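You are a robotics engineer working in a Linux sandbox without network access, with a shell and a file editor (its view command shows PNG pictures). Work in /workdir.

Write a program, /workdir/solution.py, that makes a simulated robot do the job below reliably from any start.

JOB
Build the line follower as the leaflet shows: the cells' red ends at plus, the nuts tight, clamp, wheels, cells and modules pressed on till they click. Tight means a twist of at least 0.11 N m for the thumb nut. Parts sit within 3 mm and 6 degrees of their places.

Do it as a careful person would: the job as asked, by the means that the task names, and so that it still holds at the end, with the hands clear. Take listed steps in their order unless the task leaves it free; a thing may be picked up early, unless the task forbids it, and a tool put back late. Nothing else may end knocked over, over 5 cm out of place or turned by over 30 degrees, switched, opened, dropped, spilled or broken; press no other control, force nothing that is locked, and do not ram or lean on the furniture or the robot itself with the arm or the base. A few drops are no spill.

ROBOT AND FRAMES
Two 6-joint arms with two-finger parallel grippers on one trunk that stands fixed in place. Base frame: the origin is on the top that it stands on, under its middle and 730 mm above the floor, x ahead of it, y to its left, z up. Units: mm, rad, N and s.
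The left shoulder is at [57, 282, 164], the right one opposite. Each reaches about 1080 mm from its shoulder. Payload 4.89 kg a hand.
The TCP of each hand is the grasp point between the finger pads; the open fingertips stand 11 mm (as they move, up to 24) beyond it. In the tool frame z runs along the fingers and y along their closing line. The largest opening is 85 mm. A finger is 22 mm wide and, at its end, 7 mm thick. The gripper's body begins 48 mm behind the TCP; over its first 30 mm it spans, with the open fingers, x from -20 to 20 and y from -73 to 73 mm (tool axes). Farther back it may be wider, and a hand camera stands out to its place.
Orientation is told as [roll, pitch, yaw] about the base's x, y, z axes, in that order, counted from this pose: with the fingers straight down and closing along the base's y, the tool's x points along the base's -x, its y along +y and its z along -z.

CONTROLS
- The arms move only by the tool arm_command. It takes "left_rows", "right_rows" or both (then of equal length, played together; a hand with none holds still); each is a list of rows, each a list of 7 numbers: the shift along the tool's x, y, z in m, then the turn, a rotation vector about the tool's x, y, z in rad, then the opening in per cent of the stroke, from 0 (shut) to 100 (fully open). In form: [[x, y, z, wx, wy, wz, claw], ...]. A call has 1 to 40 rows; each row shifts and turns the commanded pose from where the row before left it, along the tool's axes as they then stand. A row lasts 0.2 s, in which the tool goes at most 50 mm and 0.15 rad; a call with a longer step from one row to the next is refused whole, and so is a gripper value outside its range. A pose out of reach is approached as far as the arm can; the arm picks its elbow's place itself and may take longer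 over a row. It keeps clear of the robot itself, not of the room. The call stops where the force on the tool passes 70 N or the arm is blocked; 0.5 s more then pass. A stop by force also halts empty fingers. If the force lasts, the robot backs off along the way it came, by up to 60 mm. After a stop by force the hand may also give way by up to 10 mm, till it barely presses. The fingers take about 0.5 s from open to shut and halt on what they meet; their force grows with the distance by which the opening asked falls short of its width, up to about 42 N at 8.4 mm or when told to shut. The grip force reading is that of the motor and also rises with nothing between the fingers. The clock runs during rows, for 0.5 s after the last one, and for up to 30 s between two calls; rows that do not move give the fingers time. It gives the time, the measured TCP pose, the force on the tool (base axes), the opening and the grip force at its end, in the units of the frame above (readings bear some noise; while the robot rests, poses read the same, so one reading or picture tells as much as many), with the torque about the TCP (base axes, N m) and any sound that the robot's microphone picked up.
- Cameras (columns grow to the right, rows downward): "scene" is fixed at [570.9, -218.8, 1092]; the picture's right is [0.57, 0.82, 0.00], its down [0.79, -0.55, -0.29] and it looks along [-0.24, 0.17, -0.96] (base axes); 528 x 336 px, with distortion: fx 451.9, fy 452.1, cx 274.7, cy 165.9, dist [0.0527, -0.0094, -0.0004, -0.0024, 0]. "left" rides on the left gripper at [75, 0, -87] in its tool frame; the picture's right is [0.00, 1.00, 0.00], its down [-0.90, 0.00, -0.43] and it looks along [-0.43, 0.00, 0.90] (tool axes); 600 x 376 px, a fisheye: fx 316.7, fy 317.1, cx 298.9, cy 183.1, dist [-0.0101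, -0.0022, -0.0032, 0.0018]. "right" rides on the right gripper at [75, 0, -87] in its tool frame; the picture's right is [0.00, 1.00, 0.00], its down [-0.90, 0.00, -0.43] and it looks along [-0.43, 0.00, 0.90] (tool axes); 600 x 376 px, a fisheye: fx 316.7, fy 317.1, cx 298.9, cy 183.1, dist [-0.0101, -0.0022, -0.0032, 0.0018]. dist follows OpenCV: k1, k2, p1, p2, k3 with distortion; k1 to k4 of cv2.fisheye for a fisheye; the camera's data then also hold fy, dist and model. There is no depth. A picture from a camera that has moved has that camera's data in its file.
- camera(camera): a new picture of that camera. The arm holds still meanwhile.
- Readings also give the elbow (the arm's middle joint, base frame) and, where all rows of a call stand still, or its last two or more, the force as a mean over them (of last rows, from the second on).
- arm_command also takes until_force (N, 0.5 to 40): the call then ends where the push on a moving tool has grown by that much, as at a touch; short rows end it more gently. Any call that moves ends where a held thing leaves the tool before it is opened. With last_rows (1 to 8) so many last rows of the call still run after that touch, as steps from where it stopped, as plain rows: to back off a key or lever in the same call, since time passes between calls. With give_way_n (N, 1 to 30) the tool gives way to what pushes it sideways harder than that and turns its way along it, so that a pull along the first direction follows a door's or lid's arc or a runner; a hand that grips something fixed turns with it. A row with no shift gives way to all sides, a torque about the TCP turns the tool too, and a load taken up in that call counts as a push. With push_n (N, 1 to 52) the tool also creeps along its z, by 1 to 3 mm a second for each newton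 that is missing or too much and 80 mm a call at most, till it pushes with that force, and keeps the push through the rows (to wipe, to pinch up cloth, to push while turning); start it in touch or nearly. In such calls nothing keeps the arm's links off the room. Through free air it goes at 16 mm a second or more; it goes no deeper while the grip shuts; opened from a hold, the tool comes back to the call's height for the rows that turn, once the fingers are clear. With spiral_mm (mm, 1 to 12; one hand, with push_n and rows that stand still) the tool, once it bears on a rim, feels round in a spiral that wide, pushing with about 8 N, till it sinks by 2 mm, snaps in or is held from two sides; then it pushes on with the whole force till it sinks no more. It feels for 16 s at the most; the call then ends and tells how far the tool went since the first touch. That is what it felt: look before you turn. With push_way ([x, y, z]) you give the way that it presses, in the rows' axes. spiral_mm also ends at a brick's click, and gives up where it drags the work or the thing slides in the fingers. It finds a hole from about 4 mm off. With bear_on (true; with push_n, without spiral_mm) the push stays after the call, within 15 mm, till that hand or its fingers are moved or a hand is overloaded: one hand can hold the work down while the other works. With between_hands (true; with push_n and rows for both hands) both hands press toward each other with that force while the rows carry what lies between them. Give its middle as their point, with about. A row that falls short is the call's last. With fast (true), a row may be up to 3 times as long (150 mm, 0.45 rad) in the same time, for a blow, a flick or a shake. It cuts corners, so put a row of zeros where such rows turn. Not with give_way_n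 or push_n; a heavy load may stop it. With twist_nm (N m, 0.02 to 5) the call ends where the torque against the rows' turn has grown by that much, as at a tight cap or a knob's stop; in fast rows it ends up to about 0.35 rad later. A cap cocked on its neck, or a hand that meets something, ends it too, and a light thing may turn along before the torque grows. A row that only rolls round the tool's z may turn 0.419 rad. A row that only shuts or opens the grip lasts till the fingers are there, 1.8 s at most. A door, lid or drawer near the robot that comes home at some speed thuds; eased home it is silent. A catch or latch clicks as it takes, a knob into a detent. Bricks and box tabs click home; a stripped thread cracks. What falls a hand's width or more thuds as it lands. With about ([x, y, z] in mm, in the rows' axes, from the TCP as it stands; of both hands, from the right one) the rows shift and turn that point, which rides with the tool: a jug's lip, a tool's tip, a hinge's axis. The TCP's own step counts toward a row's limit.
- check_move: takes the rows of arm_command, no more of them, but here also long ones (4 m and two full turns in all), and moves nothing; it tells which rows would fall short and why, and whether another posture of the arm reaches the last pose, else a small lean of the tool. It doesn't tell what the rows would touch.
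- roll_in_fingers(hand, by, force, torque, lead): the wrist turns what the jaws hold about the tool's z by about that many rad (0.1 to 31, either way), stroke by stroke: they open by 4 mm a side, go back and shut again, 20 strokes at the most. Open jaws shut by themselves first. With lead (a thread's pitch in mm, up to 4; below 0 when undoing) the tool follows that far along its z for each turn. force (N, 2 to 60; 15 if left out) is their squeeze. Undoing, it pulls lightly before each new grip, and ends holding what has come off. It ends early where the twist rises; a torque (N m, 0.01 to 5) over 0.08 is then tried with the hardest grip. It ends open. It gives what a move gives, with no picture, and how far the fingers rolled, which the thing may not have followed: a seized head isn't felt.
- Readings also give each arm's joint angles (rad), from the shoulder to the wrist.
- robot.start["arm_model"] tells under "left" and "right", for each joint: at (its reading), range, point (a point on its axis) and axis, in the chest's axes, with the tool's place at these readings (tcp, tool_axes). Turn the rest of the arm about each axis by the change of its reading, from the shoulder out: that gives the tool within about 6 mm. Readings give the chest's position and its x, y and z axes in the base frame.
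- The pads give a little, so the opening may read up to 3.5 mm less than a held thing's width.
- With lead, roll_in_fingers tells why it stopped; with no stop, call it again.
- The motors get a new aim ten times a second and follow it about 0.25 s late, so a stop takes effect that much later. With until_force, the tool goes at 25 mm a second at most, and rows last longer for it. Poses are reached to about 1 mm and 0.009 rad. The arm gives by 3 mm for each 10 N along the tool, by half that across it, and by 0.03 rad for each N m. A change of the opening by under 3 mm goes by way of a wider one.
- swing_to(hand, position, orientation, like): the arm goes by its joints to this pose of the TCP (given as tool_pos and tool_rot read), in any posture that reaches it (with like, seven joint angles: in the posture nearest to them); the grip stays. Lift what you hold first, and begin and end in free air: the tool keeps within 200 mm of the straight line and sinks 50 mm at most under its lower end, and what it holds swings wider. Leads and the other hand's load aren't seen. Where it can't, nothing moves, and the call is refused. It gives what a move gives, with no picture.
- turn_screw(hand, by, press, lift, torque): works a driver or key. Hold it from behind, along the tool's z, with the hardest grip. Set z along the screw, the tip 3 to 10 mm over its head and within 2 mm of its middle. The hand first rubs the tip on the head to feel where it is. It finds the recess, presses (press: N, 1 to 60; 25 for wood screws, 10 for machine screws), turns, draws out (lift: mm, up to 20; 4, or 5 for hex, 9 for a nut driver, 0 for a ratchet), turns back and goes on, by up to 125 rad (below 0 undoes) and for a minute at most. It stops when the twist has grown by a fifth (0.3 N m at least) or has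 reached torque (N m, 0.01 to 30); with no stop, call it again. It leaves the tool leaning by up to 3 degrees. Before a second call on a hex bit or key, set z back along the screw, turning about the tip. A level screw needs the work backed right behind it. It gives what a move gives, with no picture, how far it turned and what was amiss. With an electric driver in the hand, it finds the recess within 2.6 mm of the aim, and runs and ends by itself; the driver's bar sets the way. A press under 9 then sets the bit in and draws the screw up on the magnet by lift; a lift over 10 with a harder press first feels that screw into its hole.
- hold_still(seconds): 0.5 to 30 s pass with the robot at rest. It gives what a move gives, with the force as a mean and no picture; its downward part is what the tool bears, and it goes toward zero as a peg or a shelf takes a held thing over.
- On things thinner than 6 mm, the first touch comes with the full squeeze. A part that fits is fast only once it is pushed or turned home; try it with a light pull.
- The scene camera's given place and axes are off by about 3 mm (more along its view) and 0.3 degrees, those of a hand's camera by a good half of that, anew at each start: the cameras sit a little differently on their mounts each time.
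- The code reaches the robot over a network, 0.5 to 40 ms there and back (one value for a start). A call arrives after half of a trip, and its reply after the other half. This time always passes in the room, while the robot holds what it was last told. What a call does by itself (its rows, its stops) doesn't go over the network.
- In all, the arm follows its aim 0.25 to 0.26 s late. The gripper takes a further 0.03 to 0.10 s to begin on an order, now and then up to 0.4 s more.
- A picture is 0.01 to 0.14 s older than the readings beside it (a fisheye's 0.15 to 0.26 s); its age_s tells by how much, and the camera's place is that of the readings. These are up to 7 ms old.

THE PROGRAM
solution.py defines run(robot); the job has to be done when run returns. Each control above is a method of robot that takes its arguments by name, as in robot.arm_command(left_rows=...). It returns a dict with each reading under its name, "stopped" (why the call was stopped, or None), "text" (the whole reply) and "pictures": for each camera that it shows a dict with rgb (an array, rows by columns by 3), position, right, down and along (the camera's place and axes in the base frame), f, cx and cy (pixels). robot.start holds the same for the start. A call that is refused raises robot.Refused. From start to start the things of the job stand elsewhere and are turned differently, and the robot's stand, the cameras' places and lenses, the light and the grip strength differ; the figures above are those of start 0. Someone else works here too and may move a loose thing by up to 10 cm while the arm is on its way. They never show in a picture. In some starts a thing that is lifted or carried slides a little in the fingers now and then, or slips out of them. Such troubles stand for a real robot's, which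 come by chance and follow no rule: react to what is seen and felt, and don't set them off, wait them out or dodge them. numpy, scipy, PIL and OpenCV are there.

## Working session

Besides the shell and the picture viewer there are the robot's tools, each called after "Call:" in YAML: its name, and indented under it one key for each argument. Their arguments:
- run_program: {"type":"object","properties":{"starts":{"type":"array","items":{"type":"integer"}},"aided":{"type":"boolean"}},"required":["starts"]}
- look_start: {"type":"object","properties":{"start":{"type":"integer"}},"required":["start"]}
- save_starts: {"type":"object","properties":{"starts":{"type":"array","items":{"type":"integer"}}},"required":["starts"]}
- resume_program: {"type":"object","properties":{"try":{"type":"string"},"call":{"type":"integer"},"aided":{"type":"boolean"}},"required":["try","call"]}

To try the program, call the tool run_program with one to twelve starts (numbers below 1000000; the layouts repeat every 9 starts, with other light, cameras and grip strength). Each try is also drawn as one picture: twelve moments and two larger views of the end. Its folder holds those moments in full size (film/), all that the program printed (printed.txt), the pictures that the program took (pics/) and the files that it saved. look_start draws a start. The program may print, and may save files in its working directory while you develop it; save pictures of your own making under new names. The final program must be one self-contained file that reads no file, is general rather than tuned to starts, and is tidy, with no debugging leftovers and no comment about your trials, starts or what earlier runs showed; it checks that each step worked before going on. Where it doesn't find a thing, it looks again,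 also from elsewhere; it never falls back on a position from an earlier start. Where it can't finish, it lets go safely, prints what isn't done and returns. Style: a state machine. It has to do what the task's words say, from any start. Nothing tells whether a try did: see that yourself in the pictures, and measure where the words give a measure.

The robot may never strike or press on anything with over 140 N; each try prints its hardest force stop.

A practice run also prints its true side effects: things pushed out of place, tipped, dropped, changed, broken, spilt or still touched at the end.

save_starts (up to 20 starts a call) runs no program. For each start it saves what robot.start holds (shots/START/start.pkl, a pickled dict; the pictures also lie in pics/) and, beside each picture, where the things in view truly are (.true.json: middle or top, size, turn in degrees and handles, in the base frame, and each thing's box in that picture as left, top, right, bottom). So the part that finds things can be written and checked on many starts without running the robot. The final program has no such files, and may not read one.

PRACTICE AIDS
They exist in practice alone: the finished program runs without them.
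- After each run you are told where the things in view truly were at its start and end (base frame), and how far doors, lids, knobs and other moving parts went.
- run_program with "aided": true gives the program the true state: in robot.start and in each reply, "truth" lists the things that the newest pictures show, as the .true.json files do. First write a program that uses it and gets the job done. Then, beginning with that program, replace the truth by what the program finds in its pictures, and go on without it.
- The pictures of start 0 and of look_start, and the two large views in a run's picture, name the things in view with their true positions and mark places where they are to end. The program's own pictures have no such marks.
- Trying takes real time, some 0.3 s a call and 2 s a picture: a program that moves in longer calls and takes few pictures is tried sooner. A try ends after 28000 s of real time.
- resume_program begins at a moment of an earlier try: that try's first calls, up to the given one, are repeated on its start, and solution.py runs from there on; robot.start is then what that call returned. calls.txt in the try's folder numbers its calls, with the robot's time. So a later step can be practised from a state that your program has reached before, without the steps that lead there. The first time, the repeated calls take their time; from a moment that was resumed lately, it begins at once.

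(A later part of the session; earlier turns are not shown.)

View /workdir/v/a.png

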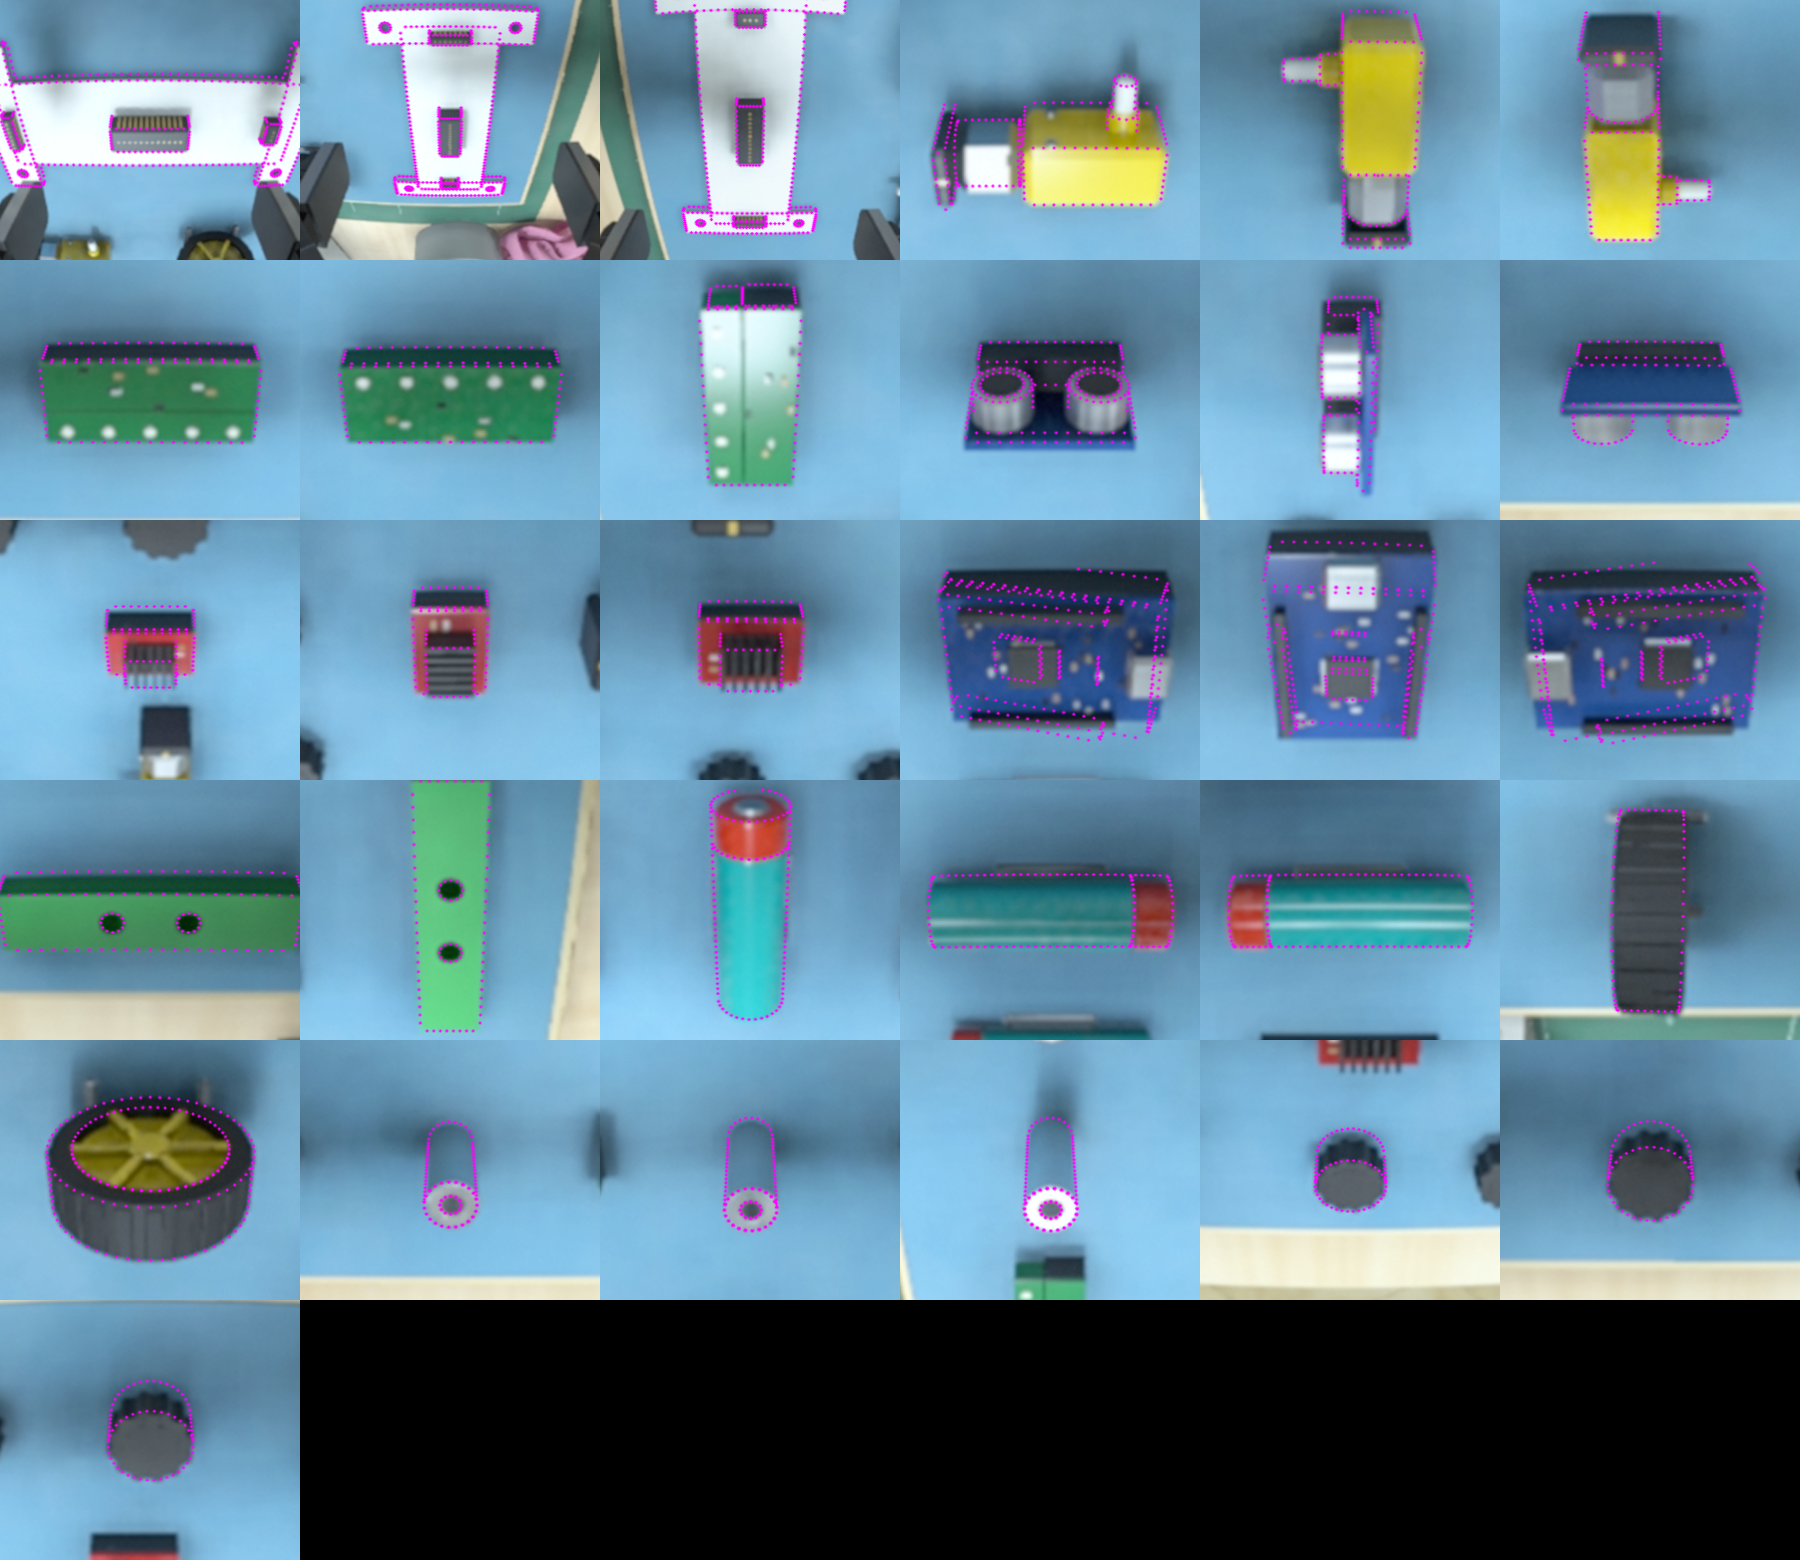

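```bash
cd /workdir; ls; ls dev src runs; cat solution.py; cat dev/xlib.py; cat src/a_geometry.py
```

```text
dev
pics
runs
shots
solution.py
src
start0
v
dev:
__pycache__
ba.py
cam.py
chassis.json
d0.npy
d2.npy
fit0.py
fit_chassis.py
fit_parts.py
mont.py
ortho.py
xlib.py

runs:
002_start4
003_start0
004_start0
005_start0
006_start0
007_start2
008_start0
009_start0

src:
a_geometry.py
import sys; sys.path.insert(0,'/workdir/dev')
from xlib import *
def run(robot):
    x=X(robot)
    h='right'
    x.go(h,uv(260,-500,280),ori(180,0))
    x.go(h,uv(260,-400,400),ori(-90,0))
    x.go(h,uv(260,-300,550),ori(-90,65),still=3); x.pic(h)
    x.go(h,uv(260,-300,600),ori(-90,90),still=3); x.pic(h)
    x.go(h,uv(450,-400,500),ori(-70,80),still=3); x.pic(h)
    x.go(h,uv(50,-300,600),ori(-110,80),still=3); x.pic(h)
    x.go(h,uv(100,-200,700),ori(-110,50),still=3); x.pic(h)
    x.go(h,uv(-100,-100,600),ori(-140,70),still=3); x.pic(h)
import numpy as np, cv2, json, time
from scipy.spatial.transform import Rotation as Rot
np.set_printoptions(precision=2,suppress=True,linewidth=160)
S2=2**.5
R0=np.diag([-1.,1,-1])
MR=Rot.from_euler('z',45,degrees=True).as_matrix()
def uv(u,v,z): return MR@np.array([u,v,z],float)
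def b2uv(p): return MR.T@np.asarray(p,float)
def Rz(d): return Rot.from_euler('z',d,degrees=True).as_matrix()
def Rx(d): return Rot.from_euler('x',d,degrees=True).as_matrix()
def Ry(d): return Rot.from_euler('y',d,degrees=True).as_matrix()
def ori(xdir,pitch=0,roll=0):
    """tool down, tool x along mat heading xdir (deg); pitch>0 tips z toward -x."""
    return MR@Rz(xdir+180)@R0@Ry(-pitch)@Rx(roll)
CAMP=np.array([75.,0,-87])
class X:
    def __init__(s,robot):
        s.r=robot; s.last=robot.start; s.claw={'left':100.,'right':100.}; s.n=0
        s.aim={h:s.pose(h) for h in s.claw}; s.f=open('log.txt','w')
    def log(s,*a): print(*a,file=s.f,flush=True)
    def sync(s,h): s.aim[h]=s.pose(h)
    def pose(s,h):
        return np.array(s.last[h+'_tool_pos'],float), Rot.from_euler('xyz',s.last[h+'_tool_rot']).as_matrix()@R0
    def upd(s,r):
        if 'left_tool_pos' in r: s.last=r
        return r
    def rows(s,h,p,R,step=45,astep=0.14,claw=None,frm=None):
        p0,Ra=frm or s.aim[h]; rv=Rot.from_matrix(Ra.T@R).as_rotvec()
        n=int(max(1,np.ceil(np.linalg.norm(p-p0)/step),np.ceil(np.linalg.norm(rv)/astep)))
        out=[]; c=s.claw[h] if claw is None else claw
        for i in range(n):
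            Ri=Ra@Rot.from_rotvec(rv*i/n).as_matrix()
            out.append([*(Ri.T@(p-p0)/n/1000).tolist(),*(rv/n).tolist(),float(c)])
        return out
    def cmd(s,h,rows,**kw):
        s.claw[h]=rows[-1][6]
        r=s.upd(s.r.arm_command(**{h+'_rows':rows},**kw))
        p,R=s.aim[h]
        for w in rows: p=p+R@np.array(w[:3])*1000; R=R@Rot.from_rotvec(w[3:6]).as_matrix()
        s.aim[h]=(p,R)
        if r['text'].count('\n')>20 or not r['text'].startswith('t:'): s.log('   TEXT',[l for l in r['text'].split('\n') if not l.startswith(('left','right','chest','t:'))])
        if np.linalg.norm(p-s.pose(h)[0])>4 and np.linalg.norm(r[h+'_force'])<4: s.sync(h)
        if r['stopped'] or 'push_n' in kw or 'give_way_n' in kw: s.sync(h)
        return r
    def go(s,h,p,R=None,claw=None,step=45,say=False,still=0,**kw):
        if R is None: R=s.aim[h][1]
        rows=s.rows(h,np.asarray(p,float),R,step=step,claw=claw)
        rows+=[[0,0,0,0,0,0,rows[-1][6]]]*still
        for i in range(0,len(rows),40): r=s.cmd(h,rows[i:i+40],**kw)
        q,Q=s.pose(h)
        s.log(h,'go',b2uv(p),'err',b2uv(q-p),'%.4f'%np.linalg.norm(Rot.from_matrix(Q.T@R).as_rotvec()),'F',b2uv(r[h+'_force']),'w',r[h+'_gripper_width'],r['stopped'],'J',r[h+'_joint angles'],'t',r['t'])
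        if say: s.log(r['text'])
        return r
    def camat(s,h,c,R,**kw):
        return s.go(h,np.asarray(c)-R@CAMP,R,**kw)
    def look(s,h,tgt,dist,R,**kw):
        al=R@np.array([-.43,0,.903])
        s.camat(h,np.asarray(tgt)-al*dist,R,still=3,**kw)
        return s.pic(h)
    def pic(s,c):
        r=s.upd(s.r.camera(camera=c)); s.n+=1
        if 'truth' in r: s.truth=r['truth']
        return r
import itertools

import cv2
import numpy as np
from scipy.spatial.transform import Rotation

# ------------------------------------------------------------------------------------------------
# Poses are 4 x 4 matrices in mm.
# ------------------------------------------------------------------------------------------------

X, Y, Z = np.eye(3)


def unit(v):
    return v / (np.linalg.norm(v, axis=-1, keepdims=True) + 1e-12)


def spin(vector):
    return cv2.Rodrigues(np.asarray(vector, float))[0]


def spin_vector(R):
    return Rotation.from_matrix(R).as_rotvec()


def pose(p=(0, 0, 0), R=np.eye(3)):
    T = np.eye(4)
    T[:3, :3], T[:3, 3] = R, p
    return T


def turn(axis, degrees):
    return pose(R=spin(axis * np.radians(degrees)))


def shift(x=0.0, y=0.0, z=0.0):
    return pose((x, y, z))


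def inverse(T):
    return pose(-T[:3, :3].T @ T[:3, 3], T[:3, :3].T)


def apply(T, points):
    return np.asarray(points, float) @ T[:3, :3].T + T[:3, 3]


def moved(T, by):
    return pose(T[:3, 3] + by, T[:3, :3])


def nudged(T, step):
    """T shifted by step[:3] and turned about its own origin by step[3:], both in the base's axes."""
    return pose(T[:3, 3] + step[:3], spin(step[3:]) @ T[:3, :3])


def gap(A, B):
    """The step that takes A to B."""
    return np.r_[B[:3, 3] - A[:3, 3], spin_vector(B[:3, :3] @ A[:3, :3].T)]


def angle_between(a, b):
    return np.degrees(np.arccos(np.clip(unit(a) @ unit(b), -1, 1)))


# ------------------------------------------------------------------------------------------------
# Shapes are unions of coloured boxes and cylinders.
# ------------------------------------------------------------------------------------------------

def box(centre, size, colour):
    return -1, centre, size, colour


def rod(axis, centre, diameter, length, colour):
    size = [diameter] * 3
    size[axis] = length
    return axis, centre, size, colour


class Shape:
    def __init__(self, solids):
        self.axis = np.array([s[0] for s in solids])
        self.centre = np.array([s[1] for s in solids], float)
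        self.half = np.array([s[2] for s in solids], float) / 2
        self.colour = np.array([s[3] for s in solids], float)
        self.radial = ((np.arange(3) != self.axis[:, None]) & (self.axis[:, None] >= 0)).astype(float)
        self.radius = (self.half * self.radial).max(1)
        self.low, self.high = (self.centre - self.half).min(0), (self.centre + self.half).max(0)
        self.middle, self.reach = (self.low + self.high) / 2, np.linalg.norm(self.high - self.low) / 2
        self.edges = self._edges()

    def _edges(self, spacing=1.8):
        """Samples along all sharp edges: the solid, the place in its unit box and the tangent."""
        solid, place, tangent = [], [], []
        for i, (axis, half) in enumerate(zip(self.axis, self.half)):
            for a in range(3) if axis < 0 else [axis]:
                b, c = (a + 1) % 3, (a + 2) % 3
                A, B, C = np.eye(3)[[a, b, c]]
                if axis < 0:
                    n = int(min(2 * half[a] / spacing, 4 + half[a] / 2))
                    for t, s, r in itertools.product((np.arange(n) + 1) / (n + 1) * 2 - 1, (-1, 1), (-1, 1)):
                        solid.append(i), place.append(t * A + s * B + r * C), tangent.append(A)
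                else:
                    n = int(np.clip(2 * np.pi * half[b] / spacing, 12, 60))
                    for t, s in itertools.product(np.arange(n) * 2 * np.pi / n, (-1, 1)):
                        solid.append(i), place.append(s * A + np.cos(t) * B + np.sin(t) * C)
                        tangent.append(np.cos(t) * C - np.sin(t) * B)
        return np.array(solid), np.array(place), np.array(tangent)

    def outline(self, eye):
        """The sharp edges and the cylinders' contour lines as seen from eye."""
        solid, place, tangent = ([a] for a in self.edges)
        for i in np.flatnonzero(self.axis >= 0):
            A, away = np.eye(3)[self.axis[i]], (eye - self.centre[i]) * self.radial[i]
            lean = self.radius[i] / (np.linalg.norm(away) + 1e-9)
            n = int(self.half[i] @ A)
            if lean < 0.7 and n:
                along = ((np.arange(n) + 1) / (n + 1) * 2 - 1)[:, None] * A
                for s in (-1, 1):
                    place.append(along + unit(away) * lean + s * np.cross(A, unit(away)) * np.sqrt(1 - lean ** 2))
                    solid.append(np.full(n, i)), tangent.append(np.tile(A, (n, 1)))
        return np.concatenate(solid), np.concatenate(place), np.concatenate(tangent)

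    def points(self, solid, place):
        return self.centre[solid] + self.half[solid] * place

    def cast(self, eye, rays):
        """Depth, solid and surface normal of each ray's first hit; the depth is inf for a miss."""
        rays = np.where(np.abs(rays) < 1e-9, 1e-9, rays)
        offset = self.centre - eye
        mid = [np.outer(1 / rays[:, a], offset[:, a]) for a in range(3)]
        span = [np.outer(1 / np.abs(rays[:, a]), self.half[:, a]) for a in range(3)]
        enters = [m - s for m, s in zip(mid, span)]
        leave = np.minimum(np.minimum(mid[0] + span[0], mid[1] + span[1]), mid[2] + span[2])
        a, b = rays ** 2 @ self.radial.T + 1e-12, rays @ (offset * self.radial).T
        square = b * b - a * ((offset ** 2 * self.radial).sum(1) - self.radius ** 2)
        root, is_round = np.sqrt(np.maximum(square, 0)), self.axis >= 0
        enters.append(np.where(is_round, np.where(square > 0, (b - root) / a, np.inf), -np.inf))
        leave = np.minimum(leave, np.where(is_round, (b + root) / a, np.inf))
        enter = np.maximum(np.maximum(enters[0], enters[1]), np.maximum(enters[2], enters[3]))
        enter = np.where((enter < leave) & (enter > 0), enter, np.inf)
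        rows, solid = np.arange(len(rays)), enter.argmin(1)
        depth = enter[rows, solid]
        face = np.argmax([e[rows, solid] for e in enters], axis=0)
        flat = -np.eye(4)[face][:, :3] * np.sign(rays)
        curved = unit((rays * np.minimum(depth, 1e4)[:, None] - offset[solid]) * self.radial[solid])
        return depth, solid, np.where((face == 3)[:, None], curved, flat)

    def distance(self, points):
        """Distance of each point from the shape, below 0 inside it."""
        d = np.abs(points[:, None] - self.centre)
        across = np.linalg.norm(d * self.radial, axis=2, keepdims=True) - self.radius[:, None]
        d = np.where(self.radial > 0, across / np.where(across > 0, np.sqrt(2), 1), d - self.half)
        return (np.linalg.norm(np.maximum(d, 0), axis=2) + np.minimum(d.max(2), 0)).min(1)
```

```bash
cd /workdir; cat dev/cam.py dev/fit0.py dev/ortho.py dev/mont.py; cat dev/fit_parts.py; cat dev/chassis.json
```

```text
import numpy as np, cv2, json
S2=2**.5
def uv2b(u,v,z=0): return np.array([(u-v)/S2,(u+v)/S2,z])
def b2uv(p): p=np.asarray(p,float); return np.stack([(p[...,0]+p[...,1])/S2,(p[...,1]-p[...,0])/S2,p[...,2]],-1)
class Cam:
    def __init__(s,d,rgb=None):
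        s.pos=np.array(d['position'],float)
        R=np.array([d['right'],d['down'],d['along']],float)
        U,_,Vt=np.linalg.svd(R); s.R=U@Vt
        s.f=d['f']; s.fy=d.get('fy',s.f); s.cx=d['cx']; s.cy=d['cy']; s.dist=np.array(d['dist'],float); s.fish=d['model']=='fisheye'
        s.rgb=d.get('rgb') if rgb is None else rgb
    def project(s,P):
        P=np.asarray(P,float); q=(P-s.pos)@s.R.T
        x,y,z=q[...,0],q[...,1],q[...,2]
        if s.fish:
            r=np.hypot(x,y)+1e-12; t=np.arctan2(r,z); k=s.dist; t2=t*t
            td=t*(1+t2*(k[0]+t2*(k[1]+t2*(k[2]+t2*k[3]))))
            a,b=x/r*td,y/r*td
        else:
            x=x/z;y=y/z;k1,k2,p1,p2,k3=s.dist; r2=x*x+y*y; g=1+r2*(k1+r2*(k2+r2*k3))
            a=x*g+2*p1*x*y+p2*(r2+2*x*x); b=y*g+p1*(r2+2*y*y)+2*p2*x*y
        return np.stack([a*s.f+s.cx,b*s.fy+s.cy],-1)
    def ray(s,px):
        px=np.asarray(px,float); a=(px[...,0]-s.cx)/s.f; b=(px[...,1]-s.cy)/s.fy
        if s.fish:
            td=np.hypot(a,b)+1e-12; t=td.copy(); k=s.dist
            for _ in range(8):
                t2=t*t; t=td/(1+t2*(k[0]+t2*(k[1]+t2*(k[2]+t2*k[3]))))
            d=np.stack([a/td*np.sin(t),b/td*np.sin(t),np.cos(t)],-1)
        else:
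            x,y=a.copy(),b.copy();k1,k2,p1,p2,k3=s.dist
            for _ in range(10):
                r2=x*x+y*y; g=1+r2*(k1+r2*(k2+r2*k3))
                x,y=(a-2*p1*x*y-p2*(r2+2*x*x))/g,(b-p1*(r2+2*y*y)-2*p2*x*y)/g
            d=np.stack([x,y,np.ones_like(x)],-1); d/=np.linalg.norm(d,axis=-1,keepdims=True)
        return d@s.R
    def on_z(s,px,z):
        d=s.ray(px); return s.pos+d*((z-s.pos[2])/d[...,2:3])
def load(png):
    d=json.load(open(png[:-4]+'.json')); return Cam(d,cv2.imread(png)[:,:,::-1].copy())
def tri(cams,pxs):
    A=np.zeros((3,3));b=np.zeros(3)
    for c,p in zip(cams,pxs):
        d=c.ray(np.array(p,float)); M=np.eye(3)-np.outer(d,d); A+=M; b+=M@c.pos
    P=np.linalg.solve(A,b)
    return P,[float(np.linalg.norm(c.project(P)-p)) for c,p in zip(cams,pxs)]
import sys; sys.path.insert(0,'/workdir/dev'); sys.path.insert(0,'/workdir/src')
from a_geometry import *
from ortho import ld,D0,pics,np,cv2,corr,load,MR
import copy
from scipy.optimize import least_squares
MAT=np.array([85.,150,195])
def hits(eye,rays,items):
    depth=np.where(rays[:,2]<-1e-3,(9-eye[2])/np.minimum(rays[:,2],-1e-3),1e5); col=np.tile(MAT,(len(rays),1)); who=np.full(len(rays),-1); sol=who.copy(); nz=np.ones(len(rays))
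    for k,(sh,T) in enumerate(items):
        e=apply(inverse(T),eye); r=rays@T[:3,:3]; o=sh.middle-e
        near=np.flatnonzero(o@o-(r@o)**2<sh.reach**2)
        if not len(near): continue
        d,s,n=sh.cast(e,r[near]); m=d<depth[near]; i=near[m]
        depth[i]=d[m]; who[i]=k; sol[i]=s[m]; nz[i]=n[m]@T[2,:3]; col[i]=sh.colour[s[m]]*(0.6+0.4*np.maximum(nz[i],0))[:,None]
    return depth,col,who,sol,nz
def sample(img,px):
    sh=px.shape[:-1]; p=px.reshape(-1,sh[-1],2).astype(np.float32)
    return cv2.remap(img,p[...,0],p[...,1],cv2.INTER_CUBIC,borderMode=cv2.BORDER_REPLICATE).reshape(*sh,3)
def measure(c,sh,T,others,rng):
    so,pl,tg=sh.outline(apply(inverse(T),c.pos))
    P=apply(T,sh.points(so,pl)); px=c.project(P)
    ok=(px[:,0]>8)&(px[:,0]<592)&(px[:,1]>8)&(px[:,1]<360)&~((px[:,1]>222)&((px[:,0]<200)|(px[:,0]>396)))
    so,pl,tg,P,px=so[ok],pl[ok],tg[ok],P[ok],px[ok]
    items=[(sh,T)]+others
    dist=np.linalg.norm(P-c.pos,axis=1)
    ok=hits(c.pos,unit(P-c.pos),items)[0]>dist-0.3
    so,pl,tg,P,px=so[ok],pl[ok],tg[ok],P[ok],px[ok]
    if not len(so): return so,pl,px,px,np.zeros(0)
    t=c.project(P+0.1*tg@T[:3,:3].T)-px; t=unit(t); n=t[:,::-1]*[1,-1]
    offs=np.array([-2.2,-.6,.6,2.2])
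    col=hits(c.pos,c.ray(px[:,None]+n[:,None]*offs[:,None]).reshape(-1,3),items)[1].reshape(-1,4,3)
    e=col[:,2]-col[:,1]; en=np.linalg.norm(e,axis=1)
    clean=np.linalg.norm(col[:,0]-col[:,1],axis=1)+np.linalg.norm(col[:,3]-col[:,2],axis=1)<0.7*en
    ok=(en>25)&clean
    so,pl,px,t,n,e=so[ok],pl[ok],px[ok],t[ok],n[ok],e[ok]
    if not len(so): return so,pl,px,px,np.zeros(0)
    s=np.arange(-rng-1,rng+1.01,0.25)
    img=c.rgb.astype(np.float32)
    prof=sum(sample(img,px[:,None]+n[:,None]*s[:,None]+t[:,None]*k) for k in (-1,0,1))/3
    g=((prof[:,6:]-prof[:,:-6])*unit(e)[:,None]).sum(2); s=s[3:-3]
    peak=(g[:,1:-1]>=g[:,2:])&(g[:,1:-1]>g[:,:-2])
    j=np.argmax(g[:,1:-1]*peak*np.exp(-.5*(s[1:-1]/rng)**2),1)+1; r=np.arange(len(j))
    a,b,d=g[r,j-1],g[r,j],g[r,j+1]
    off=s[j]+0.25*np.clip(0.5*(a-d)/(a-2*b+d-1e-9),-1,1)
    ok=peak[r,j-1]&(b>10)
    return so[ok],pl[ok],(px+n*off[:,None])[ok],n[ok],np.minimum(b[ok]/50,1)
def fitshape(make,par,free,cams,others=[],rngs=(5,3,2,1.5),camfree=False,prior=3):
    par=dict(par); par0=dict(par); d=np.zeros(6)
    def build(v):
        q=dict(par); q.update(zip(free,v)); sol=make(type('P',(),q))
        return np.array([s[1] for s in sol],float),np.array([s[2] for s in sol],float)/2,shift(q['u'],q['v'],q['z'])@turn(Z,q['yaw'])@turn(X,q.get('rx',0))@turn(Y,q.get('ry',0)),sol
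    for rng in rngs:
        v0=np.array([par[k] for k in free],float); _,_,T,sol=build(v0); sh=Shape(sol)
        M=[measure(corr(c,d),sh,T,others,rng) for c in cams]
        def res(v):
            ce,ha,T,_=build(v[:len(free)]); dd=v[len(free):] if camfree else d
            out=[((corr(c,dd).project(apply(T,ce[so]+ha[so]*pl))-px)*n).sum(1)*w for c,(so,pl,px,n,w) in zip(cams,M) if len(so)]
            return np.concatenate(out+[(v[:len(free)]-[par0[k] for k in free])/prior*0.3])
        s=least_squares(res,np.r_[v0,d] if camfree else v0,loss='cauchy',f_scale=0.3+rng*0.1,x_scale='jac',max_nfev=15)
        par.update(zip(free,s.x))
        if camfree: d=s.x[len(free):]
    sd=np.sqrt(np.diag(np.linalg.inv(s.jac.T@s.jac)))*0.4
    print('n',len(s.fun),'med %.2f'%np.median(abs(s.fun)),' '.join('%s=%.2f%s'%(k,par[k],'(%.1f)'%e if e>0.15 else '') for k,e in zip(free,sd)),d[:3] if camfree else '',d[3:]*1000 if camfree else '')
    _,_,T,sol=build([par[k] for k in free])
    return par,Shape(sol),T,d
def overlay(c,sh,T,sc=3,size=None,others=[]):
    so,pl,tg=sh.outline(apply(inverse(T),c.pos)); P=apply(T,sh.points(so,pl))
    ok=hits(c.pos,unit(P-c.pos),[(sh,T)]+others)[0]>np.linalg.norm(P-c.pos,axis=1)-0.3
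    px=c.project(P[ok]); im=cv2.resize(((c.rgb[:,:,::-1]/255.)**.7*255).astype(np.uint8),None,fx=sc,fy=sc,interpolation=cv2.INTER_CUBIC)
    for q in (px+.5)*sc-.5: cv2.circle(im,(int(round(q[0]*16)),int(round(q[1]*16))),14,(255,0,255),-1,cv2.LINE_AA,4)
    if size:
        m=(c.project(apply(T,sh.middle))*sc); im=cv2.getRectSubPix(im,size,(float(m[0]),float(m[1])))
    return im
def colours(cams,sh,T,others=[]):
    acc={}
    for c in cams:
        g=np.stack(np.meshgrid(np.arange(0,600,1.),np.arange(0,225,1.)),-1).reshape(-1,2)
        m=c.project(apply(T,sh.middle)); g=g[np.linalg.norm(g-m,axis=1)<sh.reach*2.6+20]
        if not len(g): continue
        d,col,who,sol,nz=hits(c.pos,c.ray(g),[(sh,T)]+others); rgb=c.rgb[g[:,1].astype(int),g[:,0].astype(int)].astype(float)
        gain=MAT/np.median(rgb[who<0],0)
        for s in np.unique(sol[who==0]):
            for top in (0,1):
                m=(who==0)&(sol==s)&((nz>.7)==top)
                if m.sum()>10: acc.setdefault((tuple(sh.colour[s].astype(int).tolist()),top),[]).append(np.median(rgb[m],0)*gain)
    for k in sorted(acc): print('   colour',k,np.median(acc[k],0).round(0),len(acc[k]))
import sys; sys.path.insert(0,'/workdir/dev')
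from ba import *
D0=np.array([0.328,0.078,0.637,-2.209e-3,1.298e-3,-2.552e-3])
MR=Rot.from_euler('z',45,degrees=True).as_matrix()
def ld(f,d=D0):
    c=corr(load(f),d); c.pos=MR.T@c.pos; c.R=c.R@MR; return c
def ortho(c,axis,val,ar,br,sc=8,tick=10,gam=0.7):
    a=np.arange(ar[0],ar[1],1/sc); b=np.arange(br[1],br[0],-1/sc); A,B=np.meshgrid(a,b); V=np.full_like(A,val)
    P=np.stack({'z':[A,B,V],'u':[V,A,B],'v':[A,V,B]}[axis],-1)
    px=c.project(P).astype(np.float32)
    im=cv2.remap(c.rgb[:,:,::-1],px[...,0],px[...,1],cv2.INTER_CUBIC)
    im=((im/255.)**gam*255).astype(np.uint8)
    for x in np.arange(np.ceil(ar[0]/tick)*tick,ar[1],tick):
        X=int(round((x-ar[0])*sc)); cv2.putText(im,'%d'%x,(X-12,12),0,0.38,(0,255,255),1)
        for y in np.arange(np.ceil(br[0]/tick)*tick,br[1],tick):
            Y=int(round((br[1]-y)*sc)); cv2.drawMarker(im,(X,Y),(0,255,255),0,5,1)
    for y in np.arange(np.ceil(br[0]/tick)*tick,br[1],tick):
        Y=int(round((br[1]-y)*sc)); cv2.putText(im,'%d'%y,(0,Y+4),0,0.38,(0,255,255),1)
    return im
import sys,glob,cv2,numpy as np
def mont(files,out,cols=3,sc=1.0,crop=None):
    ims=[]
    for f in files:
        im=cv2.imread(f)
        if crop: im=im[crop[1]:crop[3],crop[0]:crop[2]]
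        if sc!=1: im=cv2.resize(im,None,fx=sc,fy=sc,interpolation=cv2.INTER_CUBIC if sc>1 else cv2.INTER_AREA)
        im=np.ascontiguousarray(im)
        cv2.putText(im,f.split('/')[-1][:-4],(3,14),0,0.5,(255,0,255),1); ims.append(im)
    H=max(i.shape[0] for i in ims);W=max(i.shape[1] for i in ims)
    ims=[cv2.copyMakeBorder(i,0,H-i.shape[0],0,W-i.shape[1],0) for i in ims]
    while len(ims)%cols: ims.append(np.zeros_like(ims[0]))
    cv2.imwrite(out,np.vstack([np.hstack(ims[i:i+cols]) for i in range(0,len(ims),cols)]))
def pics(run,cam='*'):
    d=glob.glob(f'/workdir/runs/{run:03d}_*')[0]
    return [f for f in sorted(glob.glob(d+f'/pics/*_{cam}.png')) if not f.split('/')[-1].startswith('000')]
from fit0 import *
import fit_chassis,json
d2=np.load('d2.npy'); P=pics(7)
C=[ld(f,d2) for f in P[:36]]
par=json.load(open('chassis.json')); par['u']+=100
par,ch,Tc,d=fitshape(fit_chassis.make,par,['u','v','z','yaw'],C,rngs=(6,4,2,1.5),camfree=True)
C=[corr(c,d) for c in C]
BLK=(35,37,42);WH=(225,232,240);YE=(215,190,35);GR=(40,130,65);BL=(35,70,150);RD=(175,40,40);SI=(170,175,185)
M={}
M['deck']=(lambda p:[box((0,0,p.t/2),(p.nw,2*p.cy,p.t),WH)]+[box((0,k*p.cy,p.t/2),(p.w,p.cw,p.t),WH) for k in(-1,1)]+[rod(2,(a*p.hx,b*p.hy,p.t/2),p.hd,p.t+.1,(55,80,105)) for a in(-1,1) for b in(-1,1)]+[box((0,p.ay,p.ah/2),(p.aw,p.al,p.ah),BLK),box((0,p.by,p.bh/2),(p.bw,p.bl,p.bh),BLK),box((0,p.ey,p.eh/2),(p.ew,p.el,p.eh),BLK)],
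  dict(u=9.5,v=-205,z=9,yaw=0,t=4,nw=52,cy=74,w=90,cw=20,hx=34,hy=74,hd=6,ay=0,ah=15,aw=13,al=35,by=61,bh=11,bw=13,bl=6,ey=-70,eh=11,ew=21,el=5),'')
M['motor']=(lambda p:[box((0,p.gy,p.h/2),(p.w,p.gl,p.h),YE),rod(1,(0,p.cy,p.h/2),p.cd,p.cl,SI),box((0,p.ey,p.h/2),(p.w,p.el,p.eh),BLK),rod(0,(-p.sl/2,p.sy,p.sz),p.sd,p.sl,WH),rod(0,(-p.bl/2,p.sy,p.sz),p.bd,p.bl,YE)],
  dict(u=129.5,v=-264,z=9,yaw=0,gy=11.5,h=22,w=19,gl=37,cy=-17,cd=18,cl=20,ey=-29,el=3,eh=22,sl=25,sy=19,sz=11,sd=5.4,bl=14.5,bd=9),'v')
M['sensor']=(lambda p:[box((0,0,p.h-.8),(p.w,p.l,1.6),GR),box((0,p.by,p.h/2-.8),(p.w,p.bl,p.h-1.6),BLK),box((0,p.gy,p.h/2),(p.w,p.gl,p.h-2),GR)],dict(u=204.5,v=-371,z=9,yaw=0,h=13,w=56,l=24,by=5,bl=14,gy=-7,gl=10),'')
M['sonar']=(lambda p:[box((0,0,p.h/2),(p.w,p.l,p.h),BLK),box((0,p.py,(p.ph+p.h)/2),(p.pw,p.pt,p.ph-p.h),BL)]+[rod(1,(k*p.ex,p.ey,p.ez),p.ed,p.el,SI) for k in(-1,1)]+[rod(1,(k*p.ex,p.ey,p.ez),p.fd,p.el+.1,BLK) for k in(-1,1)],dict(u=434,v=-370.5,z=9,yaw=0,h=10,w=40,l=14,py=3.5,ph=32,pw=43,pt=3,ex=11.5,ey=-2.5,ez=22,ed=15,el=9,fd=11),'')
M['driver']=(lambda p:[box((0,0,p.h/2-.8),(p.w,p.l,p.h-1.6),BLK),box((0,0,p.h-.8),(p.w,p.l,1.6),RD),box((p.sx,p.sy,p.sh/2),(p.sw,p.sl,p.sh),BLK)],dict(u=513.5,v=-333,z=9,yaw=0,h=11,w=27,l=19,sx=0,sy=0,sh=20,sw=14,sl=11),'')
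M['ctl']=(lambda p:[box((0,0,p.h/2-.8),(p.w,p.l,p.h-1.6),BLK),box((0,0,p.h-.8),(p.w,p.l,1.6),BL),box((0,p.uy,p.h+p.uh/2),(p.uw,p.ul,p.uh),SI),box((0,p.cy,p.h+.7),(p.cw,p.cw,1.4),BLK)]+[box((k*p.rx,p.ry,p.h+p.rh/2),(p.rw,p.rl,p.rh),BLK) for k in(-1,1)],dict(u=630,v=-312,z=9,yaw=90,h=14,w=40,l=58,uy=24,uh=5,uw=12,ul=11,cy=-6,cw=13,rx=17,ry=-3,rh=6,rw=3,rl=40),'')
M['clamp']=(lambda p:[box((0,0,p.h/2),(p.w,p.l,p.h),(50,155,60))]+[rod(2,(k*p.hx,0,p.h/2),p.hd,p.h+.1,(10,40,15)) for k in(-1,1)],dict(u=630,v=-132,z=9,yaw=0,h=10,w=80,l=18,hx=10,hd=7),'')
M['cell']=(lambda p:[rod(0,(-p.rl/2,0,0),p.d,p.l-p.rl,(20,140,135)),rod(0,(p.l/2-p.rl/2,0,0),p.d,p.rl,(200,35,30))],dict(u=630,v=-243,z=18,yaw=180,d=18,l=65,rl=10),'')
M['wheel']=(lambda p:[rod(2,(0,0,0),p.d,p.w,(28,29,32)),rod(2,(0,0,-p.w/2),p.gd,.2,(160,170,185)),rod(2,(0,0,p.w/2),p.yd,.2,(120,100,20)),rod(2,(0,0,-p.w/2),p.hd,.4,(20,20,20))],dict(u=117.5,v=-159.5,z=37,yaw=0,ry=-87,rx=0,d=56,w=18,gd=43,yd=43,hd=6),'')
M['pillar']=(lambda p:[rod(2,(0,0,p.h/2),p.d,p.h,(95,125,160)),rod(2,(0,0,p.h),p.td,.1,(200,205,215)),rod(2,(0,0,p.h),p.hd,.2,(50,55,65))],dict(u=130.5,v=-370,z=9,yaw=0,h=36,d=14,td=13,hd=6.5),'yaw')
M['nut']=(lambda p:[rod(2,(0,0,p.h/2),p.d,p.h,(48,50,55))],dict(u=510,v=-385,z=9,yaw=0,h=14,d=22),'yaw')
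ims=[]
for n,(mk,par,fix) in M.items():
    cs=[c for c in C if np.linalg.norm(c.pos-[par['u'],par['v'],par['z']])<215 and np.linalg.norm(c.project(np.array([par['u'],par['v'],20.]))-[300,160])<150]
    print(n,len(cs))
    par,sh,T,_=fitshape(mk,par,['u','v'],cs,rngs=(5,3))
    par,sh,T,_=fitshape(mk,par,[k for k in par if k not in (fix,'z')],cs,rngs=(4,3,2,1.5))
    colours(cs,sh,T)
    cs.sort(key=lambda c:np.linalg.norm(c.project(T[:3,3])-[300,183]))
    ims+=[overlay(c,sh,T,2 if n!='deck' else 1,(300,260)) for c in cs[:3]]
while len(ims)%6: ims.append(ims[0]*0)
cv2.imwrite('/workdir/v/a.png',np.vstack([np.hstack(ims[i:i+6]) for i in range(0,len(ims),6)]))
{"u": 219.10172114000534, "v": -252.43735234039198, "z": 28.394868533041127, "yaw": -0.10441601270711577, "th": 3.969708714949735, "w": 90.9083010217456, "l": 184.15557744047803, "hx": -0.0017538448129397733, "hy": -84.44245865284304, "hh": 7.3090414372455275, "hw": 25.76156634682128, "hd": 4.547591200843513, "sx": 34.00119842201225, "s1": 82.32253686329427, "s2": -65.65307616181408, "sh": 44.854716278731296, "sd": 4.725559571832183, "px": 9.966046272607864, "py": 38.26287370672054, "ph": 21.28821734315173, "pd": 10.535062712579856, "qh": 30.285575052539002, "qd": 5.641008528798004, "mx": 31.52631234852217, "my": 38.76512786767903, "mw": 19.290281425297383, "ml": 61.0130293026469, "mt": 3.2745328579150494, "mh": 5.561153945635783, "jx": 49.6111120901988, "jy": -17.217086040725547, "jz": -1.4567202314231782, "jw": 5.671119469206688, "jl": 58.6461786121243, "kx": 29.9090155117815, "ky": 96.6068618523293, "kw": 19.634344558731254, "lx": 37.82498976913926, "ly": -96.2618520053497, "lw": 13.058055241684817, "c1": -13.77710060229489, "c2": -44.73882989368396, "cx": 0, "bh": 1.451066260488554, "bw": 7.545943008465191, "ex":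 35.36570541749583, "eh": 16.786489724640102, "et": 4.335085837394236, "ew": 15.79266059005042, "fx": 23.98618308520035, "fy": 11.137763618010394, "fh": 12.058754719896282, "fw": 5.735548042288692, "ft": 2.803376586918744}
```

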